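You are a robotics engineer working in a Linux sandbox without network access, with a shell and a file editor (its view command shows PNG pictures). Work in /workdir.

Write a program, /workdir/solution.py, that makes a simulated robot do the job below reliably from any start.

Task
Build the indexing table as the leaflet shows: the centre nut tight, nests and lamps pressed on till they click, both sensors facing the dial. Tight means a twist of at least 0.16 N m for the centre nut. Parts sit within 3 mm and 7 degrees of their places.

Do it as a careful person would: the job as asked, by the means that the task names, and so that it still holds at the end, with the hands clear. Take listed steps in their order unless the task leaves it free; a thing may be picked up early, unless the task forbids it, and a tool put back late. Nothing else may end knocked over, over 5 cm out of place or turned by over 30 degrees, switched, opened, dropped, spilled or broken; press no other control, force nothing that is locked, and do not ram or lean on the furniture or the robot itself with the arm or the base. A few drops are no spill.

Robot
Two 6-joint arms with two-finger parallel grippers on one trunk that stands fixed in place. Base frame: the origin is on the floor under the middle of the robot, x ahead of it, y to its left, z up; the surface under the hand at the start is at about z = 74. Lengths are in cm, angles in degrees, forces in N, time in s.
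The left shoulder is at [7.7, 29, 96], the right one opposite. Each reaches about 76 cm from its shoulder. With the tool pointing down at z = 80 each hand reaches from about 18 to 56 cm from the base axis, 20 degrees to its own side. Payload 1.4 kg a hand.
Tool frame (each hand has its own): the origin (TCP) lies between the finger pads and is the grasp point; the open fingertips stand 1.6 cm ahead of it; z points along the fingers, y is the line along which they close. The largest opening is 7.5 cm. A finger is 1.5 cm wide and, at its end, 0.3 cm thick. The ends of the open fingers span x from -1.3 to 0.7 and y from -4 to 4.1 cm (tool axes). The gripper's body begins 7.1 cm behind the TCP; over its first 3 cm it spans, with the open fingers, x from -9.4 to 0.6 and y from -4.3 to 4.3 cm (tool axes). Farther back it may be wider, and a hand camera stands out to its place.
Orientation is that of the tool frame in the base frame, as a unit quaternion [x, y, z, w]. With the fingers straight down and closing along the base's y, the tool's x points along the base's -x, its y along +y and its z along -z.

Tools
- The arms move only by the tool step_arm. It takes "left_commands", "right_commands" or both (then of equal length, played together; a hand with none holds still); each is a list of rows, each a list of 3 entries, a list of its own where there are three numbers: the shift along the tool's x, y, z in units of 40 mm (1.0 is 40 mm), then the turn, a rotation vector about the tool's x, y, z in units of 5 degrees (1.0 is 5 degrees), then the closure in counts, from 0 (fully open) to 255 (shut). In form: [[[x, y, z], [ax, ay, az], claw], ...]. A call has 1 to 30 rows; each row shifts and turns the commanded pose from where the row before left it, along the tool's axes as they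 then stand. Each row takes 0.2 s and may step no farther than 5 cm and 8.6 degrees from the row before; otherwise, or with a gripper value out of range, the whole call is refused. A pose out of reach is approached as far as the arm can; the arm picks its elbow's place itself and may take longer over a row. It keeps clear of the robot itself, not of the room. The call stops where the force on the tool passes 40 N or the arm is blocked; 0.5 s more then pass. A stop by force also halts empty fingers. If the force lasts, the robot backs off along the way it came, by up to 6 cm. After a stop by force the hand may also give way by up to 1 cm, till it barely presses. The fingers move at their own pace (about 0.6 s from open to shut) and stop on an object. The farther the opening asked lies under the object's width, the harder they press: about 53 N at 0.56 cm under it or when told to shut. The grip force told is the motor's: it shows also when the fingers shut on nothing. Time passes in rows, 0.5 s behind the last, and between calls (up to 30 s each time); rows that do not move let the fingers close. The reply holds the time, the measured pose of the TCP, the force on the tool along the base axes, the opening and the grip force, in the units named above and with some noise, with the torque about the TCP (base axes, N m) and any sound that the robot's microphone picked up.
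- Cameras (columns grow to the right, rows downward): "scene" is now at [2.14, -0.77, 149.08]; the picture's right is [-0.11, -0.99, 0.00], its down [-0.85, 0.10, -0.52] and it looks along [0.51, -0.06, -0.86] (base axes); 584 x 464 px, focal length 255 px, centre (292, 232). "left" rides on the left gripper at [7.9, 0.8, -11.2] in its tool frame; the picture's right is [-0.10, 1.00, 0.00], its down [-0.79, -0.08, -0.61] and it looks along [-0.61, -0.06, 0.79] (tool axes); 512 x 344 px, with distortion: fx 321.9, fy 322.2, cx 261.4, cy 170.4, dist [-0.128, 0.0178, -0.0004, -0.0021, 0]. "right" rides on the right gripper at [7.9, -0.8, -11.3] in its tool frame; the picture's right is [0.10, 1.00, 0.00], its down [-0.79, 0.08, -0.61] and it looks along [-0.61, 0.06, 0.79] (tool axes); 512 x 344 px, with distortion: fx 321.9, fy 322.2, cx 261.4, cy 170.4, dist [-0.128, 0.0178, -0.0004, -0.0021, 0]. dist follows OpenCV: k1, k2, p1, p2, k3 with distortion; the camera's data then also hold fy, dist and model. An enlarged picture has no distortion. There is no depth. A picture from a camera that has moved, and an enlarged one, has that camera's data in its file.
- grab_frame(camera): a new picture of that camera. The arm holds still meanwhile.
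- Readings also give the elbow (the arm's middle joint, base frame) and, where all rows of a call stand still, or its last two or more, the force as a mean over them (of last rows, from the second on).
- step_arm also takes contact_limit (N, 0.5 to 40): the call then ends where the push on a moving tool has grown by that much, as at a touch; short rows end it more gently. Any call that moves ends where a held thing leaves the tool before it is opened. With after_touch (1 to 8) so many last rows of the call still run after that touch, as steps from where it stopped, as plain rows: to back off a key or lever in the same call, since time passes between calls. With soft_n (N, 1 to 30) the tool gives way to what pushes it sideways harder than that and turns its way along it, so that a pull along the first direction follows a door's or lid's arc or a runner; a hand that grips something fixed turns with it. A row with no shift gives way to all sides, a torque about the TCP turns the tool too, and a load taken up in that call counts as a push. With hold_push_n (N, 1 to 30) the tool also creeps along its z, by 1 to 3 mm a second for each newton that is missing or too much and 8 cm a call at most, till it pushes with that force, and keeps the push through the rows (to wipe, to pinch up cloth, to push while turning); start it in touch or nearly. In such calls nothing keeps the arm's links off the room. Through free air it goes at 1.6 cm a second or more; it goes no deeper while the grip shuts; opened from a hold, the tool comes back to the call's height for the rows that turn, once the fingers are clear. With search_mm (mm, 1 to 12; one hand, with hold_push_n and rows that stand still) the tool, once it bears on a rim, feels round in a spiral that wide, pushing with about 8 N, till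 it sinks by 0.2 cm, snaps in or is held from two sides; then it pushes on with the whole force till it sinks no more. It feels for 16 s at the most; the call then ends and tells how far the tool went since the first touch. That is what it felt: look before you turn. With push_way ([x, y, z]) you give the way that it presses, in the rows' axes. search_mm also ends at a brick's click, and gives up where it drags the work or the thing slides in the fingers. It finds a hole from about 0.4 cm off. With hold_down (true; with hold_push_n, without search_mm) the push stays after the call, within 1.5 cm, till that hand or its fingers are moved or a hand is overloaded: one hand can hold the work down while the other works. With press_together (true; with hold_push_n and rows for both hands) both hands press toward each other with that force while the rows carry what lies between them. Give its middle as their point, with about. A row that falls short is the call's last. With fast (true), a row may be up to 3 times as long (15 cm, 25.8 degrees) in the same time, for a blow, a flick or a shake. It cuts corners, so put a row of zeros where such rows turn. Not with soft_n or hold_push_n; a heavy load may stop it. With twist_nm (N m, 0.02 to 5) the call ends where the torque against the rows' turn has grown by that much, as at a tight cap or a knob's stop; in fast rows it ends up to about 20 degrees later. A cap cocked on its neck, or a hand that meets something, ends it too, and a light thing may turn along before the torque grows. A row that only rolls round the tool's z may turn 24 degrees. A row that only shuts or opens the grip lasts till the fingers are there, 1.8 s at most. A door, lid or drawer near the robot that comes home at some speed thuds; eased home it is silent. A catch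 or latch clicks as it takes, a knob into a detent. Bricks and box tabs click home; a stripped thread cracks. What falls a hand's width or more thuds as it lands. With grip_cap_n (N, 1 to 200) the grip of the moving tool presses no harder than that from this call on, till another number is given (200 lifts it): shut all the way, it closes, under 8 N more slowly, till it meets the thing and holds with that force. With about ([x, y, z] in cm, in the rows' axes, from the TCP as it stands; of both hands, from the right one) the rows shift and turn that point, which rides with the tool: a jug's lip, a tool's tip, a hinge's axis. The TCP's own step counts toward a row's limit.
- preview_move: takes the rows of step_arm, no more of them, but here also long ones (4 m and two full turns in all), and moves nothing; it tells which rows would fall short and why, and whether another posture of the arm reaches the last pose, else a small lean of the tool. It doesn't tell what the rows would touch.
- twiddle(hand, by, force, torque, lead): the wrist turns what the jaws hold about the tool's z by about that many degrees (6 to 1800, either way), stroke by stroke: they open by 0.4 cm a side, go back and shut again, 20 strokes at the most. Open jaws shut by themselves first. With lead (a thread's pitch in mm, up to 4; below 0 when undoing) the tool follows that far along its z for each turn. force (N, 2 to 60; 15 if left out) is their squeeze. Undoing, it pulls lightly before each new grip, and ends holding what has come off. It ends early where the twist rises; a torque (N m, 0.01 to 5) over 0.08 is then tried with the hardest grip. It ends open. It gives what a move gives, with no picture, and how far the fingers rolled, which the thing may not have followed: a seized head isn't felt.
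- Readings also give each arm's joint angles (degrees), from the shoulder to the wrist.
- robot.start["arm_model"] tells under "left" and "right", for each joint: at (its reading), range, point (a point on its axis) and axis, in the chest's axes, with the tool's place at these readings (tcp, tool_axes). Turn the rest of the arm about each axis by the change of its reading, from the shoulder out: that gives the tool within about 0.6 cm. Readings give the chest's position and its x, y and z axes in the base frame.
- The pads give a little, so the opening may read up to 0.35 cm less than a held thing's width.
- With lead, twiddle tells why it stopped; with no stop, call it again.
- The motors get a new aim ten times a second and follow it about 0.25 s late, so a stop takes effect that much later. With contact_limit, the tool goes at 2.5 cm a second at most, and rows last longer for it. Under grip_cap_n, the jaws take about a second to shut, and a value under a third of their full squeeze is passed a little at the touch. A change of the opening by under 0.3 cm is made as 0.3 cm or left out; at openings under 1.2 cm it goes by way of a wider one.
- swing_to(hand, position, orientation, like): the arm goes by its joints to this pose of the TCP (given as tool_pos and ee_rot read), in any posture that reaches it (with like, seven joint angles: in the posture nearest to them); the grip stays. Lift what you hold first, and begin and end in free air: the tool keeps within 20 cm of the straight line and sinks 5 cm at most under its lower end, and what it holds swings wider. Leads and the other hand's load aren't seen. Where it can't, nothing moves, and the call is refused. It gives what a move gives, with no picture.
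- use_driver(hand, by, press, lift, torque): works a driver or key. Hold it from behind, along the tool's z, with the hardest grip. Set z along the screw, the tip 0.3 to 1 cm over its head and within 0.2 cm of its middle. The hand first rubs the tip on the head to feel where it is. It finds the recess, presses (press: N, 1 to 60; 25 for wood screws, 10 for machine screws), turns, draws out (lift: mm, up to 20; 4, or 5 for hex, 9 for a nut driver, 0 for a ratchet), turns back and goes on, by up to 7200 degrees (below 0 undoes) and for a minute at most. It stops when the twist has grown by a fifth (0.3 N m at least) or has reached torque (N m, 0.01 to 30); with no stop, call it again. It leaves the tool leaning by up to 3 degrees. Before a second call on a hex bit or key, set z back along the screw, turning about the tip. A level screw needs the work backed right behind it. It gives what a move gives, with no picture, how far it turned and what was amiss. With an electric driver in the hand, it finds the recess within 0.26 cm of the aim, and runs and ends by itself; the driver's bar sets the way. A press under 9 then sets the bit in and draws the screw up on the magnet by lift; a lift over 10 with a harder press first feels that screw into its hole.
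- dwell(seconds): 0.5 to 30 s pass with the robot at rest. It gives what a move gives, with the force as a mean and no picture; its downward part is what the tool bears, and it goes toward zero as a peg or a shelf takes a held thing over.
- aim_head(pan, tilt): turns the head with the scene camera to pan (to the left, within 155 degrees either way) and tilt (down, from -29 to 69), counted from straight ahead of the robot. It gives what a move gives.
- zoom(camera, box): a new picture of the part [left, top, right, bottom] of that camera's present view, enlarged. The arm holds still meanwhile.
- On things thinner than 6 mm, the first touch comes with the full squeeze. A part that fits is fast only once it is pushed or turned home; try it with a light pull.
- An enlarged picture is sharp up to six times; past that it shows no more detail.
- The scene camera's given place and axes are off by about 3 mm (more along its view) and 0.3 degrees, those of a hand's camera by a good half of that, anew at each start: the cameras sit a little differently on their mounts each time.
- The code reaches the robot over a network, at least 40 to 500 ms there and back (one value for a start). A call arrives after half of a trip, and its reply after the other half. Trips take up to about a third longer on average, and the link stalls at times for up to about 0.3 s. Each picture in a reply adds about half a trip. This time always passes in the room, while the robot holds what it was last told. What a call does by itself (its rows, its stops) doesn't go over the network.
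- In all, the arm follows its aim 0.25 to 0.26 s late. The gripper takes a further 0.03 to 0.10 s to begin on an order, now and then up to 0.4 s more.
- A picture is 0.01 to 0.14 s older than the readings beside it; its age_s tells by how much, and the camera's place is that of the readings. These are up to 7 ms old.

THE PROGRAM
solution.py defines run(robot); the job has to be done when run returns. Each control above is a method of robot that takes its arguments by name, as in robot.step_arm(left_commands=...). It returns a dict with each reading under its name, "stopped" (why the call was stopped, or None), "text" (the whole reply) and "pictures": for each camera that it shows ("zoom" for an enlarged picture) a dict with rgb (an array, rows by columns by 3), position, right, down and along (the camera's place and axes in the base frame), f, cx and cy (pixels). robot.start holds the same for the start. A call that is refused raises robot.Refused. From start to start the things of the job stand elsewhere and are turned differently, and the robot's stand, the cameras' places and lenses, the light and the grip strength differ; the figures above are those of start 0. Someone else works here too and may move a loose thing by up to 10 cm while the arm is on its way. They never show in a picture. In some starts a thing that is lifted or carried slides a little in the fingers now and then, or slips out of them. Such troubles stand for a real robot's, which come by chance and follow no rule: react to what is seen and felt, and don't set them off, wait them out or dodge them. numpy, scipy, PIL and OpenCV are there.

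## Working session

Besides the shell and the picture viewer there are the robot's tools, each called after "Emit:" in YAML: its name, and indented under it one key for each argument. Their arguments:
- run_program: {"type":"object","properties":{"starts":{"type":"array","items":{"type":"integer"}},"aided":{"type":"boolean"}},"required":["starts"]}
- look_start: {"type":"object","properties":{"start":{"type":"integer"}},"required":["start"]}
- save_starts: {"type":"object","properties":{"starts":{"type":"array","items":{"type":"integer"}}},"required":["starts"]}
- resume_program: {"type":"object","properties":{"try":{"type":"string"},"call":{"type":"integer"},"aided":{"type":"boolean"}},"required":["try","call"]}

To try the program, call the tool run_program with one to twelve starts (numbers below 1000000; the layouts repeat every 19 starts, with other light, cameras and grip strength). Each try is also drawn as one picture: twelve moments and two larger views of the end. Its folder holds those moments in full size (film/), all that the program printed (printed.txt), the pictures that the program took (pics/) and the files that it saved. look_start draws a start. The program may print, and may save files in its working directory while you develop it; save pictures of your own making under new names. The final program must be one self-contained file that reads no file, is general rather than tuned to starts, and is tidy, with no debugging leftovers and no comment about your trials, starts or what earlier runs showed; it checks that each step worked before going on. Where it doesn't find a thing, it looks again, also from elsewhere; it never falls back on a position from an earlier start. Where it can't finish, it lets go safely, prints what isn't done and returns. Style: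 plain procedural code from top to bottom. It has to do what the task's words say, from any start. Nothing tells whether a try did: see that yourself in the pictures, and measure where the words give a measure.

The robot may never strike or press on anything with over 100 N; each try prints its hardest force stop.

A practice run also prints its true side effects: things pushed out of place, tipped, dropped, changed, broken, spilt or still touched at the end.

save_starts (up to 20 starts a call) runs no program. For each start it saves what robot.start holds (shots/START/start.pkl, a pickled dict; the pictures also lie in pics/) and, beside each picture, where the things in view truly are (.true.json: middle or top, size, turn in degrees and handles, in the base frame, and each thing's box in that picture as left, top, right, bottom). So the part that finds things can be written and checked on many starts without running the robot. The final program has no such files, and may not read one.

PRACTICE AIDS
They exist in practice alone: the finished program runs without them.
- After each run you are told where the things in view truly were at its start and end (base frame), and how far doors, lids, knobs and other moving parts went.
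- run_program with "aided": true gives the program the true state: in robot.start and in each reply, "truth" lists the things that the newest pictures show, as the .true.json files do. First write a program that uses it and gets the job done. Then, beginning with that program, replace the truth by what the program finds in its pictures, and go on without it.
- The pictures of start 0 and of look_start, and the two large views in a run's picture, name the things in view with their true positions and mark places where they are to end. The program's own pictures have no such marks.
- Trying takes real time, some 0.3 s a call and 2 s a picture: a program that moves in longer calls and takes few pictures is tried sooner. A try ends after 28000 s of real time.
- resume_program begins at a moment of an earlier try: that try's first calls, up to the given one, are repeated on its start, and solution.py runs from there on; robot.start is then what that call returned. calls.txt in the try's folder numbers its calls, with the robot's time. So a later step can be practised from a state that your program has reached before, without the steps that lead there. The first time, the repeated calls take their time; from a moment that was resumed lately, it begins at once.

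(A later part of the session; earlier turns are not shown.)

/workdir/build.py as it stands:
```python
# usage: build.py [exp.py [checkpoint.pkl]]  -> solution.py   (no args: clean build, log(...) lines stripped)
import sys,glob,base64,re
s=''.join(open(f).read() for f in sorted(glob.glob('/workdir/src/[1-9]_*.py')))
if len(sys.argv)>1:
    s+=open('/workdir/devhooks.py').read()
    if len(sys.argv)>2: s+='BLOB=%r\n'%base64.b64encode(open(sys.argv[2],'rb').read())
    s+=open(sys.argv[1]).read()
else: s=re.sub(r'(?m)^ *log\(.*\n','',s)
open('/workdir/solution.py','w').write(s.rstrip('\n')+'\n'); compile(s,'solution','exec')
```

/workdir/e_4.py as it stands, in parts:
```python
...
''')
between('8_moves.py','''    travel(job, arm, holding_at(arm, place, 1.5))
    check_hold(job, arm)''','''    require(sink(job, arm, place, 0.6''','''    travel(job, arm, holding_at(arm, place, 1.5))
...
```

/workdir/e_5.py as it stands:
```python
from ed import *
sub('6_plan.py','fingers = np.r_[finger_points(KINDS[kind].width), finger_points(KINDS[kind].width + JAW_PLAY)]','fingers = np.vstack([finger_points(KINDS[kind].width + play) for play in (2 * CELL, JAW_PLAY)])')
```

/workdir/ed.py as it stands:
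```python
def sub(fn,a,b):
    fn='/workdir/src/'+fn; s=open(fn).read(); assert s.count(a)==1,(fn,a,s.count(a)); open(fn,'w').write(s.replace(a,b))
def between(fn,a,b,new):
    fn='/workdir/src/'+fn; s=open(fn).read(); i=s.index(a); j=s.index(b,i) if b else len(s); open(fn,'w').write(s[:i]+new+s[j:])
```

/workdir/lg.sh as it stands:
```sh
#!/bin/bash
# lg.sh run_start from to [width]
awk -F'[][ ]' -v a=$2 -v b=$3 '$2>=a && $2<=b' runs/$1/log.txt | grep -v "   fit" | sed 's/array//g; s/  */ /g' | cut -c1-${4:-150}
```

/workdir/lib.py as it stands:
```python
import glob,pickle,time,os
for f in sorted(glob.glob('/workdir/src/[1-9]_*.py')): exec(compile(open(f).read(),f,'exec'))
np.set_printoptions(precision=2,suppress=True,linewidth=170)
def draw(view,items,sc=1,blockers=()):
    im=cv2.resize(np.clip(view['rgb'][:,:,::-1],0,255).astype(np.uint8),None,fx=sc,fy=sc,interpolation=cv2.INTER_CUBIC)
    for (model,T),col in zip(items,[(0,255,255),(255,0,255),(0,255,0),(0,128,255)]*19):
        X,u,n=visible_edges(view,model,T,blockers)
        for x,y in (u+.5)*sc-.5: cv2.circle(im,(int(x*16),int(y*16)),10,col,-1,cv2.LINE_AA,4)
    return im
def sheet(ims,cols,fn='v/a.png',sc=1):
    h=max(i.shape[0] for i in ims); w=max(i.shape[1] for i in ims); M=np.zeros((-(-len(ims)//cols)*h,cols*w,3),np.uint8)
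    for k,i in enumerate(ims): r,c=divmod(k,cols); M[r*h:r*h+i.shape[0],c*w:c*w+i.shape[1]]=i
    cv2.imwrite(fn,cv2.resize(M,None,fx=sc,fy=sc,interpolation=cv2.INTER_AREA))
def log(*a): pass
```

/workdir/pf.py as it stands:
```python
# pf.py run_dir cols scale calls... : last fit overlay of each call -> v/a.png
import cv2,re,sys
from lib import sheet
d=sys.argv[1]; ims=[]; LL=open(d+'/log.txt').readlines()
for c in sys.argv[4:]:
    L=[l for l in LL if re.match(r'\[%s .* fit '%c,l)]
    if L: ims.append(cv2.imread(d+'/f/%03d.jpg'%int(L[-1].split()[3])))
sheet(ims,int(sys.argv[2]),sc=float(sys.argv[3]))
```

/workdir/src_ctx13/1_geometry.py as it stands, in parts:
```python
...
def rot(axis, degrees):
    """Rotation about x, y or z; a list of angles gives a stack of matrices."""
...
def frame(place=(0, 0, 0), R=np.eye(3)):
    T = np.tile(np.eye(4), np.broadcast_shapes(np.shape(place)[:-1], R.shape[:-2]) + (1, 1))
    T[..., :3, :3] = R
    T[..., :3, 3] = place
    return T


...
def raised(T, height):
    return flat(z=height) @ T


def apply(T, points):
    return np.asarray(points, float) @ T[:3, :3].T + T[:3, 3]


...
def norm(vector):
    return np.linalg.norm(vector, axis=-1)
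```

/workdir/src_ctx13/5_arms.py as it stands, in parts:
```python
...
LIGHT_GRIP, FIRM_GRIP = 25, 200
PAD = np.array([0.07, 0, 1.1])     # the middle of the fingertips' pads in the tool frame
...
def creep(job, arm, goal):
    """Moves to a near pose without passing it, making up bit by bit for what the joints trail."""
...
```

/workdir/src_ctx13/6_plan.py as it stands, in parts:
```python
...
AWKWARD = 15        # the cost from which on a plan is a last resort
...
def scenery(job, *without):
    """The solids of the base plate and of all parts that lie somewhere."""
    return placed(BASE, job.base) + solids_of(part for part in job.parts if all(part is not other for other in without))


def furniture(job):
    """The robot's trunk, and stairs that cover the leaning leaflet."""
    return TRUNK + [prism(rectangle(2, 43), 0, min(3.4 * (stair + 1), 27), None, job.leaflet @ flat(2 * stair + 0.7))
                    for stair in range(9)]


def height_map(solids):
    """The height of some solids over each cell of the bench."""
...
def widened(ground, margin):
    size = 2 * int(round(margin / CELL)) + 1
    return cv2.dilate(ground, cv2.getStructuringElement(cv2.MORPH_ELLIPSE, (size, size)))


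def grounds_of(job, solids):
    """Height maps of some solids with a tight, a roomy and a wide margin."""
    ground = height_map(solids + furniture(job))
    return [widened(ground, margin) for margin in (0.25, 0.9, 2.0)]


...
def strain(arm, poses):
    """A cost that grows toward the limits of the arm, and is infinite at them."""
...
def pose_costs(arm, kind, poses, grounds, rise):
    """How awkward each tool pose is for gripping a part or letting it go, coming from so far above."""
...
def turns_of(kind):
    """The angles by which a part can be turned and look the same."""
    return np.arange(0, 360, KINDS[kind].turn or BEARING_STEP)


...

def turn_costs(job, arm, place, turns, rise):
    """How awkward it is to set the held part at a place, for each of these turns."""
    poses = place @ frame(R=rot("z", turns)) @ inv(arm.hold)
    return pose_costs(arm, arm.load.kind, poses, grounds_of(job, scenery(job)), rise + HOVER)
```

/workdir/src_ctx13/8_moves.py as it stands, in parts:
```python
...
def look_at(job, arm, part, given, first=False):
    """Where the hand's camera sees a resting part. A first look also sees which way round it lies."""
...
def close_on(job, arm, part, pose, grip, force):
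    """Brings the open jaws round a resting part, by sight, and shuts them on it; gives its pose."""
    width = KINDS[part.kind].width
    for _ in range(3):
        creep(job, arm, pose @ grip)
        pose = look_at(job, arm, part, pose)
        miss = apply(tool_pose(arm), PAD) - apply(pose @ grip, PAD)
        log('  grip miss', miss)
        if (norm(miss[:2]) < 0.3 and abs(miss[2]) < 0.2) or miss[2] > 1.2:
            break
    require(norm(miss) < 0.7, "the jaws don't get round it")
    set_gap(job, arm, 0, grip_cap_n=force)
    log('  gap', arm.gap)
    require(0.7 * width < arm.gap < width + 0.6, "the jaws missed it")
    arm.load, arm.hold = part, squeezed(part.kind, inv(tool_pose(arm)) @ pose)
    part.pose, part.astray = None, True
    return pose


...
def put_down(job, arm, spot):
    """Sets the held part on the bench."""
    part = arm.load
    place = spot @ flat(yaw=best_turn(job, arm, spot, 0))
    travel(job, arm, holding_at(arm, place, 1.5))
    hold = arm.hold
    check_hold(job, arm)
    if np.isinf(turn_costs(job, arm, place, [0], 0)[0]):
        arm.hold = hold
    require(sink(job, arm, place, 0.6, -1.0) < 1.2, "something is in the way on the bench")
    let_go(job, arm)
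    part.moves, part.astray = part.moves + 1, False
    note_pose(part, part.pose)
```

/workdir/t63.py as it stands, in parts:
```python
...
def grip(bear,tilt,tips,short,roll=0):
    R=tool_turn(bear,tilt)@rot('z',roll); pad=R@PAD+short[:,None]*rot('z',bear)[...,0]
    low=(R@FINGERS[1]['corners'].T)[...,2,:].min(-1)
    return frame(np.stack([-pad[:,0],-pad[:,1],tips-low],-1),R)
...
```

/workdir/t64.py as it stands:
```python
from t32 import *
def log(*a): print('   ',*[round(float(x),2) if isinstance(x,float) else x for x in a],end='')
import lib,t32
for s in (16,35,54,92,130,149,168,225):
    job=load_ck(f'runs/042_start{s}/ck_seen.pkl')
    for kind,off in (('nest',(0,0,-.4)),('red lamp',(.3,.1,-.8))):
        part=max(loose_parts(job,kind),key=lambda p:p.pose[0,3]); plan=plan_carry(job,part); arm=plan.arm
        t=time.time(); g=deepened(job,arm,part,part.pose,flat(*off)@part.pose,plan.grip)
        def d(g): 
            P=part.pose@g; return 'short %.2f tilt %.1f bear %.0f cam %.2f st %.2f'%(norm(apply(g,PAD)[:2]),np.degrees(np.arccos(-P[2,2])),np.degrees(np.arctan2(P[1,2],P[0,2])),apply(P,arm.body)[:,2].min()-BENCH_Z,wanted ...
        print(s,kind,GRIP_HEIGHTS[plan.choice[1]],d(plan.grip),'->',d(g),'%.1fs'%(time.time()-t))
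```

```bash
cd /workdir && python3 - <<'E'
from ed import *
sub('6_plan.py','''def grounds_of(job, solids):
    """Height maps of some solids with a tight, a roomy and a wide margin."""
    ground = height_map(solids + furniture(job))
    return [widened(ground, margin) for margin in (0.25, 0.9, 2.0)]''','''def grounds_of(job, solids, roomy=0.9):
    """Height maps of some solids with a tight, a roomy and a wide margin."""
    ground = height_map(solids + furniture(job))
    return [widened(ground, margin) for margin in (0.25, roomy, 2.0)]''')
sub('6_plan.py','''def turn_costs(job, arm, place, turns, rise):''','''def deepened(job, arm, part, planned, seen, grip):
    """A grip that falls short of a part's middle, finely varied to get as near to it as room and reach allow."""
    turns, tilts, shares = np.mgrid[-6:6.1, -3:3.1:0.5, 0:1.05:0.1].reshape(3, -1)
    pads = apply(grip, PAD) * np.c_[shares, shares, np.ones(len(shares))]
    grips = frame(R=rot("z", turns)) @ frame(pads, grip[:3, :3] @ rot("y", tilts)) @ frame(-PAD)
    costs = pose_costs(arm, part.kind, planned @ grips, grounds_of(job, scenery(job, part), 0.5), 0)
    costs += strain(arm, seen @ grips)
    costs = np.where(costs < AWKWARD, costs + 12 * norm(pads[:, :2]), np.inf)
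    log('  deepened', costs.min(), turns[costs.argmin()], tilts[costs.argmin()], shares[costs.argmin()])
    return grips[costs.argmin()] if np.isfinite(costs.min()) else grip


def turn_costs(job, arm, place, turns, rise):''')
E
python3 t64.py
```

```text
16 nest 0.5 short 0.90 tilt 57.0 bear 45 cam 0.34 st 51.10 -> short 0.36 tilt 57.0 bear 40 cam 0.34 st 51.09 0.0s
16 red lamp 1.0 short 0.90 tilt 63.0 bear 5 cam 0.17 st 51.45 -> short 0.90 tilt 63.0 bear 5 cam 0.17 st 51.45 0.0s
35 nest 0.5 short 0.90 tilt 55.5 bear 40 cam 0.84 st 50.87 -> short 0.27 tilt 57.0 bear 40 cam 0.41 st 51.04 0.0s
35 red lamp 1.0 short 0.90 tilt 61.5 bear -0 cam 0.68 st 51.61 -> short 0.90 tilt 61.5 bear -0 cam 0.68 st 51.61 0.0s
54 nest 1.0 short 0.90 tilt 57.0 bear 45 cam 0.73 st 51.02 -> short 0.09 tilt 58.0 bear 41 cam 0.44 st 51.08 0.1s
54 red lamp 1.0 short 0.90 tilt 63.0 bear -0 cam 0.30 st 51.39 -> short 0.90 tilt 63.0 bear -0 cam 0.30 st 51.39 0.1s
92 nest 0.5 short 0.90 tilt 55.5 bear 40 cam 0.88 st 50.98 -> short 0.27 tilt 57.5 bear 40 cam 0.30 st 51.02 0.0s
92 red lamp 1.0 short 0.90 tilt 61.5 bear -0 cam 0.72 st 51.71 -> short 0.90 tilt 61.5 bear -0 cam 0.72 st 51.71 0.0s
130 nest 1.0 short 0.90 tilt 57.0 bear 45 cam 0.71 st 50.96 -> short 0.00 tilt 58.0 bear 41 cam 0.41 st 51.09 0.0s
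130 red lamp 1.0 short 0.90 tilt 61.5 bear -0 cam 0.70 st 51.64 -> short 0.90 tilt 61.5 bear -0 cam 0.70 st 51.64 0.0s
149 nest 0.5 short 0.90 tilt 55.5 bear 40 cam 0.76 st 50.86 -> short 0.27 tilt 57.0 bear 40 cam 0.32 st 51.03 0.0s
149 red lamp 1.0 short 0.90 tilt 61.5 bear -0 cam 0.59 st 51.63 -> short 0.90 tilt 61.5 bear -0 cam 0.59 st 51.63 0.0s
168 nest 0.5 short 0.90 tilt 55.5 bear 40 cam 0.84 st 51.02 -> short 0.45 tilt 57.0 bear 39 cam 0.41 st 50.94 0.0s
168 red lamp 1.0 short 0.90 tilt 63.0 bear -0 cam 0.24 st 51.54 -> short 0.90 tilt 63.0 bear -0 cam 0.24 st 51.54 0.0s
225 nest 0.5 short 0.90 tilt 55.5 bear 40 cam 0.86 st 50.82 -> short 0.18 tilt 57.0 bear 40 cam 0.43 st 51.07 0.0s
225 red lamp 1.0 short 0.90 tilt 61.5 bear -0 cam 0.70 st 51.68 -> short 0.90 tilt 61.5 bear -0 cam 0.70 st 51.68 0.0s
```

```bash
cd /workdir && python3 - <<'E'
from ed import *
between('6_plan.py','def deepened(','def turn_costs(','''def deepened(job, arm, part, planned, seen, grip):
    """A grip that falls short of a part's middle, finely varied to get as near to it as room and reach allow."""
    turns, tilts, shorts = np.mgrid[-6:6.1, -3:3.1:0.25, 0:1.55:0.1].reshape(3, -1)
    pad = apply(grip, PAD)
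    pads = np.c_[shorts[:, None] * pad[:2] / norm(pad[:2]), np.full(len(shorts), pad[2])]
    grips = frame(R=rot("z", turns)) @ frame(pads, grip[:3, :3] @ rot("y", tilts)) @ frame(-PAD)
    costs = pose_costs(arm, part.kind, planned @ grips, grounds_of(job, scenery(job, part), 0.5), 0)
    costs += strain(arm, seen @ grips) + 12 * shorts
    log('  deepened', costs.min(), turns[costs.argmin()], tilts[costs.argmin()], shorts[costs.argmin()])
    return grips[costs.argmin()] if np.isfinite(costs.min()) else grip


''')
sub('8_moves.py','''    pose = look_at(job, arm, part, pose)
    creep(job, arm, raised(pose @ grip, 1.0))
    short = norm(apply(grip, PAD)[:2])
    close_on(job, arm, part, pose, grip, LIGHT_GRIP if short > 0.5 else FIRM_GRIP)''','''    pose = look_at(job, arm, part, pose)
    short = norm(apply(grip, PAD)[:2])
    if short > 0.1 and not kind.flats and not part.astray:
        grip = deepened(job, arm, part, planned, pose, grip)
    creep(job, arm, raised(pose @ grip, 1.0))
    close_on(job, arm, part, pose, grip, LIGHT_GRIP if short > 0.5 else FIRM_GRIP)''')
E
python3 t64.py
```

```text
16 nest 0.5 short 0.90 tilt 57.0 bear 45 cam 0.34 st 51.10 -> short 0.40 tilt 57.0 bear 40 cam 0.34 st 51.05 0.2s
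16 red lamp 1.0 short 0.90 tilt 63.0 bear 5 cam 0.17 st 51.45 -> short 1.40 tilt 62.5 bear 1 cam 0.32 st 51.06 0.1s
35 nest 0.5 short 0.90 tilt 55.5 bear 40 cam 0.84 st 50.87 -> short 0.20 tilt 57.2 bear 40 cam 0.34 st 51.04 0.1s
35 red lamp 1.0 short 0.90 tilt 61.5 bear -0 cam 0.68 st 51.61 -> short 1.10 tilt 62.8 bear 2 cam 0.32 st 51.08 0.1s
54 nest 1.0 short 0.90 tilt 57.0 bear 45 cam 0.73 st 51.02 -> short 0.10 tilt 58.2 bear 41 cam 0.37 st 51.00 0.1s
54 red lamp 1.0 short 0.90 tilt 63.0 bear -0 cam 0.30 st 51.39 -> short 1.30 tilt 62.8 bear 1 cam 0.37 st 51.04 0.1s
92 nest 0.5 short 0.90 tilt 55.5 bear 40 cam 0.88 st 50.98 -> short 0.20 tilt 57.5 bear 40 cam 0.30 st 51.08 0.1s
92 red lamp 1.0 short 0.90 tilt 61.5 bear -0 cam 0.72 st 51.71 -> short 1.20 tilt 62.8 bear 2 cam 0.36 st 51.08 0.0s
130 nest 1.0 short 0.90 tilt 57.0 bear 45 cam 0.71 st 50.96 -> short 0.00 tilt 58.2 bear 41 cam 0.34 st 51.03 0.1s
130 red lamp 1.0 short 0.90 tilt 61.5 bear -0 cam 0.70 st 51.64 -> short 1.20 tilt 62.8 bear 2 cam 0.34 st 51.02 0.1s
149 nest 0.5 short 0.90 tilt 55.5 bear 40 cam 0.76 st 50.86 -> short 0.20 tilt 57.0 bear 40 cam 0.32 st 51.10 0.1s
149 red lamp 1.0 short 0.90 tilt 61.5 bear -0 cam 0.59 st 51.63 -> short 1.20 tilt 62.5 bear 2 cam 0.30 st 51.07 0.1s
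168 nest 0.5 short 0.90 tilt 55.5 bear 40 cam 0.84 st 51.02 -> short 0.30 tilt 57.2 bear 40 cam 0.33 st 51.09 0.1s
168 red lamp 1.0 short 0.90 tilt 63.0 bear -0 cam 0.24 st 51.54 -> short 1.40 tilt 62.8 bear 1 cam 0.32 st 51.09 0.1s
225 nest 0.5 short 0.90 tilt 55.5 bear 40 cam 0.86 st 50.82 -> short 0.20 tilt 57.2 bear 40 cam 0.35 st 50.99 0.1s
225 red lamp 1.0 short 0.90 tilt 61.5 bear -0 cam 0.70 st 51.68 -> short 1.20 tilt 62.8 bear 3 cam 0.34 st 51.05 0.1s
```

```bash
cd /workdir && python3 build.py x18.py; cat > r18.sh <<'E'
for r in runs/$1_start*; do echo -n "${r##*start}"; grep "CARRY\|TROUBLE\|NO PLAN\|grip miss\|  gap\|MOVED\|deepened\|blocked\|force" $r/log.txt | sed 's/array//g; s/  */ /g; s/-> ((.*]), 0)//; s/ from .*//; s/grip miss//' | cut -c1-120 | tr '\n' '|' | sed 's/\[[0-9]* [0-9]*\]//g; s/| CARRY/\n   CARRY/g'; echo; done
E
chmod +x r18.sh
```

```text
(no output)
```

Emit:
run_program:
  starts: [16,54,92,130,168,73,111,187]

```text
start 16: the program ran to its end; ended at 161 s after 122 calls; force stops 0; side effects: none; picture: runs/043_start16/film.png
truly, at the start (base frame, cm): short bush middle [39.2, -14.2, 74.6], turned 106.0 degrees; tall bush middle [37.7, 12.8, 74.9], turned 161.0 degrees; drive crank middle [59.6, -34.2, 75.4], turned -101.0 degrees; star wheel middle [38.3, 32.4, 75.8], turned 39.0 degrees; dial plate middle [55.3, 36.1, 75.1], turned -94.0 degrees; red workpiece middle [46.3, -21.6, 75.2], turned 128.0 degrees; yellow workpiece middle [40.8, -26.1, 75.2], turned -174.0 degrees; green workpiece middle [50.1, -14.3, 75.2], turned -56.0 degrees; blue workpiece middle [42.5, -48.5, 75.2], turned -170.0 degrees; sensor post middle [40.2, 21.5, 77.6], turned -68.0 degrees; sensor post middle [70.5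, 51.4, 77.6], turned -29.0 degrees; light sensor middle [41.9, 43.3, 75.4], turned -10.0 degrees; centre nut middle [55.2, 55.4, 74.8], turned -15.0 degrees; dial nest middle [36.6, -0.8, 74.9], turned -103.0 degrees; dial nest middle [67.8, -17.5, 74.9], turned 52.0 degrees; dial nest middle [70.3, -0.6, 74.9], turned -77.0 degrees
truly, at the end (base frame, cm): short bush middle [39.2, -14.2, 74.6], turned 106.0 degrees; tall bush middle [37.7, 12.8, 74.9], turned 161.0 degrees; drive crank middle [59.6, -34.2, 75.4], turned -101.0 degrees; star wheel middle [38.3, 32.4, 75.8], turned 39.0 degrees; dial plate middle [55.3, 36.1, 75.1], turned -94.0 degrees; red workpiece middle [46.3, -21.6, 75.2], turned 128.0 degrees; yellow workpiece middle [40.8, -26.1, 75.2], turned -174.0 degrees; green workpiece middle [50.1, -14.3, 75.2], turned -56.0 degrees; blue workpiece middle [42.5, -48.5, 75.2], turned -170.0 degrees; sensor post middle [40.2, 21.5, 77.6], turned -68.0 degrees; light sensor middle [68.8, 38.5, 75.4], turned 98.0 degrees; sensor post middle [70.5, 51.4, 77.6], turned -29.0 degrees; light sensor middle [41.9, 43.3, 75.4], turned -10.0 degrees; centre nut middle [55.2, 55.4, 74.8], turned -15.0 degrees; dial nest middle [36.6, -0.8, 74.9], turned -103.0 degrees; dial nest middle [67.8, -17.5, 74.9], turned 52.0 degrees

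start 54: the program ran to its end; ended at 187 s after 115 calls; force stops 0; side effects: none; picture: runs/043_start54/film.png
truly, at the start (base frame, cm): short bush middle [39.2, -14.2, 74.6], turned 106.0 degrees; tall bush middle [37.7, 12.8, 74.9], turned 161.0 degrees; drive crank middle [59.6, -34.2, 75.4], turned -101.0 degrees; star wheel middle [38.3, 32.4, 75.8], turned 39.0 degrees; dial plate middle [55.3, 36.1, 75.1], turned -94.0 degrees; red workpiece middle [46.3, -21.6, 75.2], turned 128.0 degrees; yellow workpiece middle [40.8, -26.1, 75.2], turned -174.0 degrees; green workpiece middle [50.1, -14.3, 75.2], turned -56.0 degrees; blue workpiece middle [42.5, -48.5, 75.2], turned -170.0 degrees; sensor post middle [40.2, 21.5, 77.6], turned -68.0 degrees; light sensor middle [68.8, 38.5, 75.4], turned 98.0 degrees; sensor post middle [70.5, 51.4, 77.6], turned -29.0 degrees; light sensor middle [41.9, 43.3, 75.4], turned -10.0 degrees; centre nut middle [55.2, 55.4, 74.8], turned -15.0 degrees; dial nest middle [36.6, -0.8, 74.9], turned -103.0 degrees; dial nest middle [67.8, -17.5, 74.9], turned 52.0 degrees
truly, at the end (base frame, cm): short bush middle [39.2, -14.2, 74.6], turned 106.0 degrees; tall bush middle [37.7, 12.8, 74.9], turned 161.0 degrees; drive crank middle [59.6, -34.2, 75.4], turned -101.0 degrees; star wheel middle [38.3, 32.4, 75.8], turned 39.0 degrees; dial plate middle [55.3, 36.1, 75.1], turned -94.0 degrees; red workpiece middle [46.3, -21.6, 75.2], turned 128.0 degrees; yellow workpiece middle [40.8, -26.1, 75.2], turned -174.0 degrees; green workpiece middle [50.1, -14.3, 75.2], turned -56.0 degrees; blue workpiece middle [42.5, -48.5, 75.2], turned -170.0 degrees; sensor post middle [40.2, 21.5,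 77.6], turned -68.0 degrees; light sensor middle [68.8, 38.5, 75.4], turned 98.0 degrees; sensor post middle [70.5, 51.4, 77.6], turned -29.0 degrees; light sensor middle [41.9, 43.3, 75.4], turned -10.0 degrees; centre nut middle [55.2, 55.4, 74.8], turned -15.0 degrees; dial nest middle [36.6, -0.8, 74.9], turned -103.0 degrees; dial nest middle [67.8, -17.5, 74.9], turned 52.0 degrees

start 92: the program ran to its end; ended at 146 s after 110 calls; force stops 0; side effects: none; picture: runs/043_start92/film.png
truly, at the start (base frame, cm): short bush middle [39.2, -14.2, 74.6], turned 106.0 degrees; tall bush middle [37.7, 12.8, 74.9], turned 161.0 degrees; drive crank middle [59.5, -34.2, 75.4], turned -101.0 degrees; star wheel middle [38.3, 32.3, 75.8], turned 39.0 degrees; dial plate middle [55.3, 36.1, 75.1], turned -94.0 degrees; red workpiece middle [46.3, -21.6, 75.2], turned 128.0 degrees; yellow workpiece middle [40.8, -26.2, 75.2], turned -174.0 degrees; green workpiece middle [50.1, -14.3, 75.2], turned -56.0 degrees; blue workpiece middle [42.5, -48.6, 75.2], turned -170.0 degrees; sensor post middle [40.2, 21.5, 77.6], turned -69.0 degrees; sensor post middle [70.5, 51.4, 77.6], turned -29.0 degrees; light sensor middle [41.9, 43.2, 75.4], turned -10.0 degrees; centre nut middle [55.2, 55.4, 74.8], turned -15.0 degrees; dial nest middle [36.6, -0.8, 74.9], turned -103.0 degrees; dial nest middle [67.8, -17.5, 74.9], turned 52.0 degrees; dial nest middle [70.3, -0.6, 74.9], turned -77.0 degrees
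truly, at the end (base frame, cm): short bush middle [39.2, -14.2, 74.6], turned 106.0 degrees; tall bush middle [37.7, 12.8, 74.9], turned 161.0 degrees; drive crank middle [59.5, -34.2, 75.4], turned -101.0 degrees; star wheel middle [38.3, 32.3, 75.8], turned 39.0 degrees; dial plate middle [55.3, 36.1, 75.1], turned -94.0 degrees; red workpiece middle [46.3, -21.6, 75.2], turned 128.0 degrees; yellow workpiece middle [40.8, -26.2, 75.2], turned -174.0 degrees; green workpiece middle [50.1, -14.3, 75.2], turned -56.0 degrees; blue workpiece middle [42.5, -48.6, 75.2], turned -170.0 degrees; sensor post middle [40.2, 21.5, 77.6], turned -69.0 degrees; light sensor middle [68.9, 38.5, 75.4], turned 98.0 degrees; sensor post middle [70.5, 51.4, 77.6], turned -29.0 degrees; light sensor middle [41.9, 43.2, 75.4], turned -10.0 degrees; centre nut middle [55.2, 55.4, 74.8], turned -15.0 degrees; dial nest middle [36.6, -0.8, 74.9], turned -103.0 degrees; dial nest middle [67.8, -17.5, 74.9], turned 52.0 degrees

start 130: the program ran to its end; ended at 182 s after 123 calls; force stops 0; side effects: none; picture: runs/043_start130/film.png
truly, at the start (base frame, cm): short bush middle [39.2, -14.2, 74.6], turned 106.0 degrees; tall bush middle [37.7, 12.8, 74.9], turned 161.0 degrees; drive crank middle [59.6, -34.2, 75.4], turned -101.0 degrees; star wheel middle [38.3, 32.4, 75.8], turned 39.0 degrees; dial plate middle [55.3, 36.1, 75.1], turned -94.0 degrees; red workpiece middle [46.3, -21.6, 75.2], turned 128.0 degrees; yellow workpiece middle [40.8, -26.1, 75.2], turned -174.0 degrees; green workpiece middle [50.1, -14.3, 75.2], turned -56.0 degrees; blue workpiece middle [42.5, -48.5, 75.2], turned -170.0 degrees; sensor post middle [40.2, 21.5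, 77.6], turned -68.0 degrees; sensor post middle [70.5, 51.4, 77.6], turned -29.0 degrees; light sensor middle [41.9, 43.3, 75.4], turned -10.0 degrees; centre nut middle [55.2, 55.4, 74.8], turned -15.0 degrees; dial nest middle [36.6, -0.8, 74.9], turned -103.0 degrees; dial nest middle [67.8, -17.5, 74.9], turned 52.0 degrees; dial nest middle [70.3, -0.6, 74.9], turned -77.0 degrees
truly, at the end (base frame, cm): short bush middle [39.2, -14.2, 74.6], turned 106.0 degrees; tall bush middle [37.7, 12.8, 74.9], turned 161.0 degrees; drive crank middle [59.6, -34.2, 75.4], turned -101.0 degrees; star wheel middle [38.3, 32.4, 75.8], turned 39.0 degrees; dial plate middle [55.3, 36.1, 75.1], turned -94.0 degrees; red workpiece middle [46.3, -21.6, 75.2], turned 128.0 degrees; yellow workpiece middle [40.8, -26.1, 75.2], turned -174.0 degrees; green workpiece middle [50.1, -14.3, 75.2], turned -56.0 degrees; blue workpiece middle [42.5, -48.5, 75.2], turned -170.0 degrees; sensor post middle [40.2, 21.5, 77.6], turned -68.0 degrees; light sensor middle [68.8, 38.5, 75.4], turned 98.0 degrees; sensor post middle [70.5, 51.4, 77.6], turned -29.0 degrees; light sensor middle [41.9, 43.3, 75.4], turned -10.0 degrees; centre nut middle [55.2, 55.4, 74.8], turned -15.0 degrees; dial nest middle [36.6, -0.8, 74.9], turned -103.0 degrees; dial nest middle [67.8, -17.5, 74.9], turned 52.0 degrees

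start 168: the program ran to its end; ended at 208 s after 141 calls; force stops 0; side effects: none; picture: runs/043_start168/film.png
truly, at the start (base frame, cm): short bush middle [39.2, -14.2, 74.6], turned 106.0 degrees; tall bush middle [37.7, 12.8, 74.9], turned 161.0 degrees; drive crank middle [59.5, -34.2, 75.4], turned -101.0 degrees; star wheel middle [38.3, 32.3, 75.8], turned 39.0 degrees; dial plate middle [55.3, 36.1, 75.1], turned -94.0 degrees; red workpiece middle [46.3, -21.6, 75.2], turned 128.0 degrees; yellow workpiece middle [40.8, -26.2, 75.2], turned -174.0 degrees; green workpiece middle [50.1, -14.3, 75.2], turned -56.0 degrees; blue workpiece middle [42.5, -48.6, 75.2], turned -170.0 degrees; sensor post middle [40.2, 21.5, 77.6], turned -69.0 degrees; sensor post middle [70.5, 51.4, 77.6], turned -29.0 degrees; light sensor middle [41.9, 43.2, 75.4], turned -10.0 degrees; centre nut middle [55.2, 55.4, 74.8], turned -15.0 degrees; dial nest middle [36.6, -0.8, 74.9], turned -103.0 degrees; dial nest middle [67.8, -17.5, 74.9], turned 52.0 degrees; dial nest middle [70.3, -0.6, 74.9], turned -77.0 degrees
truly, at the end (base frame, cm): short bush middle [39.2, -14.2, 74.6], turned 106.0 degrees; tall bush middle [37.7, 12.8, 74.9], turned 161.0 degrees; drive crank middle [59.5, -34.2, 75.4], turned -101.0 degrees; star wheel middle [38.3, 32.3, 75.8], turned 39.0 degrees; dial plate middle [55.3, 36.1, 75.1], turned -94.0 degrees; red workpiece middle [46.3, -21.6, 75.2], turned 128.0 degrees; yellow workpiece middle [40.8, -26.2, 75.2], turned -174.0 degrees; green workpiece middle [50.1, -14.3, 75.2], turned -56.0 degrees; blue workpiece middle [42.5, -48.6, 75.2], turned -170.0 degrees; sensor post middle [40.2, 21.5,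 77.6], turned -69.0 degrees; light sensor middle [68.9, 38.5, 75.4], turned 98.0 degrees; sensor post middle [70.5, 51.4, 77.6], turned -29.0 degrees; light sensor middle [41.9, 43.2, 75.4], turned -10.0 degrees; centre nut middle [55.2, 55.4, 74.8], turned -15.0 degrees; dial nest middle [36.6, -0.8, 74.9], turned -103.0 degrees; dial nest middle [67.8, -17.5, 74.9], turned 52.0 degrees

start 73: the program ran to its end; ended at 180 s after 111 calls; force stops 0; side effects: none; picture: runs/043_start73/film.png
truly, at the start (base frame, cm): short bush middle [39.2, -14.2, 74.6], turned 106.0 degrees; tall bush middle [37.7, 12.8, 74.9], turned 161.0 degrees; drive crank middle [59.5, -34.2, 75.4], turned -101.0 degrees; star wheel middle [38.3, 32.3, 75.8], turned 39.0 degrees; dial plate middle [55.3, 36.1, 75.1], turned -94.0 degrees; red workpiece middle [46.3, -21.6, 75.2], turned 128.0 degrees; yellow workpiece middle [40.8, -26.2, 75.2], turned -174.0 degrees; green workpiece middle [50.1, -14.3, 75.2], turned -56.0 degrees; blue workpiece middle [42.5, -48.6, 75.2], turned -170.0 degrees; sensor post middle [40.2, 21.5, 77.6], turned -69.0 degrees; light sensor middle [68.9, 38.5, 75.4], turned 98.0 degrees; sensor post middle [70.5, 51.4, 77.6], turned -29.0 degrees; light sensor middle [41.9, 43.2, 75.4], turned -10.0 degrees; centre nut middle [55.2, 55.4, 74.8], turned -15.0 degrees; dial nest middle [36.6, -0.8, 74.9], turned -103.0 degrees; dial nest middle [67.8, -17.5, 74.9], turned 52.0 degrees
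truly, at the end (base frame, cm): short bush middle [39.2, -14.2, 74.6], turned 106.0 degrees; tall bush middle [37.7, 12.8, 74.9], turned 161.0 degrees; drive crank middle [59.5, -34.2, 75.4], turned -101.0 degrees; star wheel middle [38.3, 32.3, 75.8], turned 39.0 degrees; dial plate middle [55.3, 36.1, 75.1], turned -94.0 degrees; red workpiece middle [46.3, -21.6, 75.2], turned 128.0 degrees; yellow workpiece middle [40.8, -26.2, 75.2], turned -174.0 degrees; green workpiece middle [50.1, -14.3, 75.2], turned -56.0 degrees; blue workpiece middle [42.5, -48.6, 75.2], turned -170.0 degrees; sensor post middle [40.2, 21.5, 77.6], turned -69.0 degrees; light sensor middle [68.9, 38.5, 75.4], turned 98.0 degrees; sensor post middle [70.5, 51.4, 77.6], turned -29.0 degrees; light sensor middle [41.9, 43.2, 75.4], turned -10.0 degrees; centre nut middle [55.2, 55.4, 74.8], turned -15.0 degrees; dial nest middle [36.6, -0.8, 74.9], turned -103.0 degrees; dial nest middle [67.8, -17.5, 74.9], turned 52.0 degrees

start 111: the program ran to its end; ended at 159 s after 111 calls; force stops 0; side effects: none; picture: runs/043_start111/film.png
truly, at the start (base frame, cm): short bush middle [39.2, -14.2, 74.6], turned 106.0 degrees; tall bush middle [37.7, 12.8, 74.9], turned 161.0 degrees; drive crank middle [59.6, -34.2, 75.4], turned -101.0 degrees; star wheel middle [38.3, 32.4, 75.8], turned 39.0 degrees; dial plate middle [55.3, 36.1, 75.1], turned -94.0 degrees; red workpiece middle [46.3, -21.6, 75.2], turned 128.0 degrees; yellow workpiece middle [40.8, -26.1, 75.2], turned -174.0 degrees; green workpiece middle [50.1, -14.3, 75.2], turned -56.0 degrees; blue workpiece middle [42.5, -48.5, 75.2], turned -170.0 degrees; sensor post middle [40.2, 21.5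, 77.6], turned -68.0 degrees; sensor post middle [70.5, 51.4, 77.6], turned -29.0 degrees; light sensor middle [41.9, 43.3, 75.4], turned -10.0 degrees; centre nut middle [55.2, 55.4, 74.8], turned -15.0 degrees; dial nest middle [36.6, -0.8, 74.9], turned -103.0 degrees; dial nest middle [67.8, -17.5, 74.9], turned 52.0 degrees; dial nest middle [70.3, -0.6, 74.9], turned -77.0 degrees
truly, at the end (base frame, cm): short bush middle [39.2, -14.2, 74.6], turned 106.0 degrees; tall bush middle [37.7, 12.8, 74.9], turned 161.0 degrees; drive crank middle [59.6, -34.2, 75.4], turned -101.0 degrees; star wheel middle [38.3, 32.4, 75.8], turned 39.0 degrees; dial plate middle [55.3, 36.1, 75.1], turned -94.0 degrees; red workpiece middle [46.3, -21.6, 75.2], turned 128.0 degrees; yellow workpiece middle [40.8, -26.1, 75.2], turned -174.0 degrees; green workpiece middle [50.1, -14.3, 75.2], turned -56.0 degrees; blue workpiece middle [42.5, -48.5, 75.2], turned -170.0 degrees; sensor post middle [40.2, 21.5, 77.6], turned -68.0 degrees; light sensor middle [68.8, 38.5, 75.4], turned 98.0 degrees; sensor post middle [70.5, 51.4, 77.6], turned -29.0 degrees; light sensor middle [41.9, 43.3, 75.4], turned -10.0 degrees; centre nut middle [55.2, 55.4, 74.8], turned -15.0 degrees; dial nest middle [36.6, -0.8, 74.9], turned -103.0 degrees; dial nest middle [67.8, -17.5, 74.9], turned 52.0 degrees

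start 187: the program ran to its end; ended at 180 s after 118 calls; force stops 0; side effects: none; picture: runs/043_start187/film.png
truly, at the start (base frame, cm): short bush middle [39.2, -14.2, 74.6], turned 106.0 degrees; tall bush middle [37.7, 12.8, 74.9], turned 161.0 degrees; drive crank middle [59.6, -34.2, 75.4], turned -101.0 degrees; star wheel middle [38.3, 32.4, 75.8], turned 39.0 degrees; dial plate middle [55.3, 36.1, 75.1], turned -94.0 degrees; red workpiece middle [46.3, -21.6, 75.2], turned 128.0 degrees; yellow workpiece middle [40.8, -26.1, 75.2], turned -174.0 degrees; green workpiece middle [50.1, -14.3, 75.2], turned -56.0 degrees; blue workpiece middle [42.5, -48.5, 75.2], turned -170.0 degrees; sensor post middle [40.2, 21.5, 77.6], turned -68.0 degrees; light sensor middle [68.8, 38.5, 75.4], turned 98.0 degrees; sensor post middle [70.5, 51.4, 77.6], turned -29.0 degrees; light sensor middle [41.9, 43.3, 75.4], turned -10.0 degrees; centre nut middle [55.2, 55.4, 74.8], turned -15.0 degrees; dial nest middle [36.6, -0.8, 74.9], turned -103.0 degrees; dial nest middle [67.8, -17.5, 74.9], turned 52.0 degrees
truly, at the end (base frame, cm): short bush middle [39.2, -14.2, 74.6], turned 106.0 degrees; tall bush middle [37.7, 12.8, 74.9], turned 161.0 degrees; drive crank middle [59.6, -34.2, 75.4], turned -101.0 degrees; star wheel middle [38.3, 32.4, 75.8], turned 39.0 degrees; dial plate middle [55.3, 36.1, 75.1], turned -94.0 degrees; red workpiece middle [46.3, -21.6, 75.2], turned 128.0 degrees; yellow workpiece middle [40.8, -26.1, 75.2], turned -174.0 degrees; green workpiece middle [50.1, -14.3, 75.2], turned -56.0 degrees; blue workpiece middle [42.5, -48.5, 75.2], turned -170.0 degrees; sensor post middle [40.2, 21.5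, 77.6], turned -68.0 degrees; light sensor middle [68.8, 38.5, 75.4], turned 98.0 degrees; sensor post middle [70.5, 51.4, 77.6], turned -29.0 degrees; light sensor middle [41.9, 43.3, 75.4], turned -10.0 degrees; centre nut middle [55.2, 55.4, 74.8], turned -15.0 degrees; dial nest middle [36.6, -0.8, 74.9], turned -103.0 degrees; dial nest middle [67.8, -17.5, 74.9], turned 52.0 degrees
```

```bash
cd /workdir && python3 build.py; ./r18.sh 043
```

```text
111 CARRY nest  right tilt 57.0 short 0.6 cost 29.82| deepened 13.742 -1.0 0.0 0.6|  [-0.01 0.08 -0.05]| gap 3.71| MOVED nest
   CARRY red lamp  right tilt 63.0 short 0.9 cost 64.791| deepened 21.267 -3.0 0.5 1.3|  [-0.02 0.03 0.19]| gap 3.28| MOVED red lamp|
130 CARRY nest  right tilt 57.0 short 0.9 cost 18.663| deepened 6.92 -4.0 -1.25 0.0|  [0.25 0.03 0.29]|  [-0.02 -0.03 -0.05]| gap 3.71| MOVED nest
   CARRY red lamp  right tilt 61.5 short 0.9 cost 33.81| deepened 17.697 2.0 -1.25 1.0|  [-0.05 0.09 -0.36]|  [-0.08 -0.07 0.02]| gap 3.22| MOVED red lamp|
16 CARRY nest  right tilt 57.0 short 0.9 cost 18.719| deepened 10.442 -5.0 0.0 0.3|  [0.09 0.04 0.01]| gap 3.7| MOVED nest
   CARRY red lamp  right tilt 63.0 short 0.9 cost 49.39| deepened 17.799 2.0 0.5 1.0|  [-0.2 -0.07 -0.21]|  [-0.18 -0.05 0.1 ]| gap 3.25| MOVED red lamp|
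168 CARRY nest  right tilt 55.5 short 0.9 cost 17.838| deepened 9.307 0.0 -1.75 0.2|  [0.01 0.03 0.03]| gap 3.72| TROUBLE nest the hand can't set it there with this grip 
   CARRY nest  right tilt 5.0 short 0.0 cost 24.656
   CARRY nest  right tilt 57.0 short 0.0 cost 13.684|  [0.1 0.03 0.04]| gap 3.67| MOVED nest
   CARRY red lamp  right tilt 63.0 short 0.9 cost 64.342| deepened 17.8 2.0 0.25 1.0|  [ 0.12 0.01 -0.02]| gap 3.25| MOVED red lamp|
187 CARRY nest  right tilt 57.0 short 0.9 cost 18.654| deepened 10.436 -5.0 0.0 0.3|  [-0.18 -0.12 -0.32]|  [ 0.01 0. -0.01]| gap 3.7| MOVED nest
   CARRY red lamp  right tilt 61.5 short 0.9 cost 34.488| deepened 19.988 2.0 -0.75 1.2|  [ 0.08 -0.14 -0.21]|  [ 0.11 0.02 -0.13]| gap 3.28| MOVED red lamp|
54 CARRY nest  right tilt 57.0 short 0.6 cost 29.654| deepened 8.114 1.0 -1.25 0.1|  [-0.02 -0.08 -0.09]| gap 3.7| MOVED nest
   CARRY red lamp  right tilt 63.0 short 0.9 cost 49.472| deepened 18.981 2.0 0.25 1.1|  [ 0.02 -0.02 -0.09]| gap 3.29| MOVED red lamp|
73 CARRY nest  right tilt 57.0 short 0.9 cost 18.559| deepened 9.404 -5.0 0.0 0.2|  [-0.03 0.08 -0.08]| gap 3.74| MOVED nest
   CARRY red lamp  right tilt 61.5 short 0.9 cost 34.473| deepened 19.965 2.0 -1.0 1.2|  [0.06 0.03 0.11]| gap 3.31| MOVED red lamp|
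92 CARRY nest  right tilt 55.5 short 0.9 cost 17.83| deepened 9.224 0.0 -2.0 0.2|  [-0.06 -0.06 -0.18]| gap 3.72| MOVED nest
   CARRY red lamp  right tilt 61.5 short 0.9 cost 33.937| deepened 19.93 2.0 -1.25 1.2|  [ 0.27 0.1 -0.04]| gap 3.31| MOVED red lamp|
```

```bash
cd /workdir; ./lg.sh 043_start168 50 120 170; grep -h "turn cost" runs/043_start*/log.txt | awk '{printf "%s ",$NF}'
```

```text
[52 74] look nest 2.004 [-0.2 -0.38 -0.42 -0.17 0.03 -0. ]
[52 74] alike 2.008 [2.01 1.42]
[54 76] look nest 2.047 [ 0.04 0.05 -0.39 -0.25 0.01 0. ]
[54 76] deepened 9.307 0.0 -1.75 0.2
[66 89] grip miss [0.01 0.03 0.03]
[66 89] before tool [69.58 -1.58 75.82] motors [ 21.68 83.41 32.9 8.2 -14.79 -9.34] aim [ 21.68 84.42 32.79 8.11 -14.82 -9.37] stretch 50.91 gap 5.4 F [-1.3, -0.3, 1.6]
[68 91] after tool [69.38 -1.65 75.11] motors [ 21.67 83.79 33.48 7.66 -14.82 -9.4 ] aim [ 21.68 84.42 32.79 8.11 -14.82 -9.37] stretch 50.91 gap 3.72 F [-4.9, -1.9, 0.3]
[69 91] gap 3.72
[69 91] turn cost inf
[69 91] TROUBLE nest the hand can't set it there with this grip 
[72 97] pull 5.048
[72 97] turn cost inf
[72 97] turn cost inf
[72 97] turn cost inf
[72 97] turn cost inf
[72 97] turn cost inf
[84 106] missing ['nest']
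[84 106] find nest True [(1.23, [70.5, -0.8, 74.0], 1), (1.22, [70.6, -0.8, 74.0], 0), (1.21, [70.7, -0.8, 75.9], 89)]
[84 106] SURVEY [('nest', ([70.25, -0.79, 75.47]), True)]
[84 106] CARRY nest -> (([ 45., -39.]), 0) right tilt 5.0 short 0.0 cost 24.656 from [70.25 -0.79 75.47] lean 49
[88 130] anyhow 1.262 2.17 47.113 0.555
[88 130] anyhow 2.17 1.992 0.555 179.062
[88 130] anyhow 2.17 1.569 0.555 10.151
[88 130] look nest 2.17 [-1.5 -0.5 -1.2 -0.08 49.2 0.52]
[88 130] alike 2.166 [2.17 1.52]
[88 130] REPLAN [-1.5 -0.5 -1.2 -0.08 49.2 0.52]
[88 130] CARRY nest -> (([ 45., -39.]), 0) right tilt 57.0 short 0.0 cost 13.684 from [70.16 -1.29 73.55] lean 1
[93 139] anyhow 1.969 1.974 0.566 0.517
[93 139] anyhow 1.969 1.416 0.566 137.935
[93 139] anyhow 1.969 1.726 0.566 9.277
[93 139] look nest 1.969 [ 0.23 0.08 0.06 -0.14 -0.38 0. ]
[93 139] alike 1.966 [1.97 1.41]
[95 142] look nest 2.043 [-0.08 0.07 -0.1 -0.03 0.02 -0. ]
[102 149] grip miss [0.1 0.03 0.04]
[102 149] before tool [69.72 -1.65 76.03] motors [ 21.65 84.54 29.68 10.82 -14.58 -9.71] aim [ 21.65 84.92 30.41 10.2 -14.46 -9.72] stretch 51.08 gap 5.32 F [-1.1, 0.1, 0
[104 151] after tool [69.8 -1.62 76.02] motors [ 21.63 84.71 29.53 10.55 -14.7 -9.79] aim [ 21.65 84.92 30.41 10.2 -14.46 -9.72] stretch 51.08 gap 3.67 F [-3.3, -0.9, 0.9
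[105 151] gap 3.67
[105 151] turn cost 2.619
[108 157] hold 0.982 57 [ 0.01 -0.04 0.03 -0.03 0.17 0. ] 1.082 
[109 160] sink 0.0 [-0.23 0.03 -0.23 -0.05 0.47 -0.1 ]
[110 162] sink -1.0 [ 0.41 0.01 -0.28 0.31 -1. 0.23]
[113 166] MOVED nest
[113 166] CARRY red lamp -> (([ 37., -42.]), 0) right tilt 63.0 short 0.9 cost 64.342 from [ 79.73 -26.69 74. ] lean 0
[118 174] look red lamp 2.028 [-0.45 -0.89 -0.68 -0. -0. -0. ]
[120 176] look red lamp 1.367 [ 0.3 0.32 -0.88 -0.06 0.03 -0. ]
[120 176] deepened 17.8 2.0 0.25 1.0
2.598 2.946 2.673 2.932 2.599 2.896 inf inf inf inf inf inf 2.619 17.944 17.609 17.938 2.667 2.942 17.583 2.931 2.621 17.964 
```

```bash
cd /workdir && python3 - <<'E'
from ed import *
sub('8_moves.py','''    """Sets the held part on the bench."""
    part = arm.load
''','''    """Sets the held part on the bench, or as near to it as the grip allows."""
    part = arm.load
    if np.isinf(turn_costs(job, arm, spot, turns_of(part.kind), 0).min()):
        spot = raised(spot, 0.7)
''')
E
grep -n "CARRY\|TROUBLE" runs/041_start228/log.txt | tail -22 | sed 's/array//; s/  */ /g' | cut -c1-170
```

```text
640:[716 1015] CARRY blue workpiece -> blue workpiece right tilt 35.0 short 0.0 cost 1.456 from [ 67.39 -32.38 74. ] lean 0
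685:[751 1066] CARRY green workpiece -> green workpiece right tilt 30.0 short 0.0 cost 0.889 from [ 34.94 -50.63 74. ] lean 0
730:[780 1107] CARRY yellow workpiece -> yellow workpiece right tilt 15.0 short 0.0 cost 0.222 from [30.85 -9.48 74. ] lean 0
775:[812 1148] CARRY red workpiece -> red workpiece right tilt 10.0 short 0.0 cost 0.18 from [ 48.14 -42.39 74. ] lean 0
832:[855 1202] CARRY post -> far post left tilt 32.5 short 0.0 cost 3.28 from [37.46 27.39 74. ] lean 0
863:[886 1248] CARRY post -> left post left tilt 32.5 short 0.0 cost 1.109 from [61.62 14. 74. ] lean 0
883:[909 1272] TROUBLE left post it slipped out of the fingers (injected) 
892:[924 1279] CARRY post -> (([46., 30.]), 0) left tilt -20.0 short 0.0 cost 3.478 from [63.44 13.29 75.23] lean 59
917:[928 1317] CARRY post -> (([35.45, 56.55]), 90) left tilt 140.0 short 0.0 cost 14.346 from [58.54 14. 77.83] lean 119
955:[946 1348] TROUBLE left post it slipped out of the fingers (injected) 
964:[962 1355] CARRY post -> (([46., 30.]), 0) left tilt -40.0 short 0.0 cost 5.91 from [53.11 36.48 75.45] lean 90
989:[966 1392] CARRY post -> (([46., 30.]), 0) left tilt 66.0 short 0.3 cost 10.748 from [49.99 42.04 74.93] lean 90
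1035:[998 1440] CARRY post -> left post left tilt -10.0 short 0.0 cost 0.558 from [46.79 29.79 74. ] lean 0
1102:[1081 1586] TROUBLE left post it doesn't go on 
1121:[1105 1606] CARRY post -> left post left tilt 0.0 short 0.0 cost 1.611 from [46.68 30.34 74. ] lean 0
1188:[1188 1749] TROUBLE left post it doesn't go on 
1202:[1212 1770] CARRY post -> left post left tilt 10.0 short 0.0 cost 1.699 from [47.07 30.34 74. ] lean 0
1284:[1290 1912] TROUBLE left post it doesn't go on 
1298:[1314 1935] CARRY post -> left post left tilt 20.0 short 0.0 cost 1.995 from [46.8 30.15 74. ] lean 0
1380:[1394 2078] TROUBLE left post it doesn't go on 
1394:[1418 2101] CARRY post -> left post left tilt -10.0 short 0.0 cost 1.602 from [32.36 -0.14 74. ] lean 0
1466:[1501 2249] TROUBLE left post it doesn't go on 
```

```bash
cd /workdir && ./lg.sh 041_start228 962 1022 130 | grep -v "anyhow" | head -40; python3 pf.py runs/041_start228 3 0.6 965 970 1002 1014 1020 1109
```

```text
[962 1355] still far post 0.913 92
[962 1355] still red workpiece 0.965 86
[962 1355] still yellow workpiece 0.977 86
[962 1355] still green workpiece 0.953 86
[962 1355] still blue workpiece 0.965 86
[962 1355] missing ['post', 'sensor']
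[962 1355] find post True [(0.74, [53.1, 36.5, 75.4], 90), (0.71, [53.2, 36.7, 75.3], 87), (0.71, [53.2, 36.7, 75.3], 87)]
[962 1355] SURVEY [('post', ([53.11, 36.48, 75.45]), True), ('sensor', ([41.85, 42.66, 74. ]), False)]
[962 1355] CARRY post -> (([46., 30.]), 0) left tilt -40.0 short 0.0 cost 5.91 from [53.11 36.48 75.45] lean 90
[966 1392] look post 1.675 [ 0.55 -0.02 0.18 -0.22 -0.29 -2.29]
[966 1392] alike 1.676 [1.76 1.68]
[966 1392] REPLAN [ 0.51 0. 6.38 3.6 179.67 -0.35]
[966 1392] CARRY post -> (([46., 30.]), 0) left tilt 66.0 short 0.3 cost 10.748 from [49.99 42.04 74.93] lean 90
[971 1406] look post 1.562 [-0.33 -0.12 -0.03 0.04 -1.32 2.98]
[971 1406] alike 1.501 [1.51 1.5 ]
[973 1410] look post 1.561 [ 0.09 -0.07 0.12 -0.16 0.36 0.55]
[990 1426] look post 1.525 [ 0.23 -0.01 -0.13 0.16 -0.47 -2.68]
[990 1426] grip miss [ 0.13 -0.07 0.18]
[991 1428] gap 2.74
[991 1428] turn cost 2.563
[994 1433] hold 0.351 94 [-0.33 -0.08 -0.19 -0.07 8.45 -0.01] 0.507 SLID
[995 1436] sink 0.0 [-0.74 0.34 0.85 0.64 1.96 -0.17]
[998 1440] CARRY post -> left post left tilt -10.0 short 0.0 cost 0.558 from [46.79 29.79 74. ] lean 0
[1002 1446] look post 1.77 [ 0.62 0.32 0.7 -0.14 -0.16 0.02]
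[1004 1448] look post 1.758 [-0.01 0.05 0.66 -0.24 -0.29 -0.06]
[1015 1458] look post 1.728 [ 0.01 0.01 0.7 -0.25 -0.38 0.08]
[1015 1458] grip miss [ 0.04 -0.06 -0.12]
[1016 1460] gap 2.75
[1016 1460] turn cost 0.394
[1022 1473] hold 0.79 138 [-0.01 -0.01 0. -0.04 -0.13 0. ] 0.89 
```

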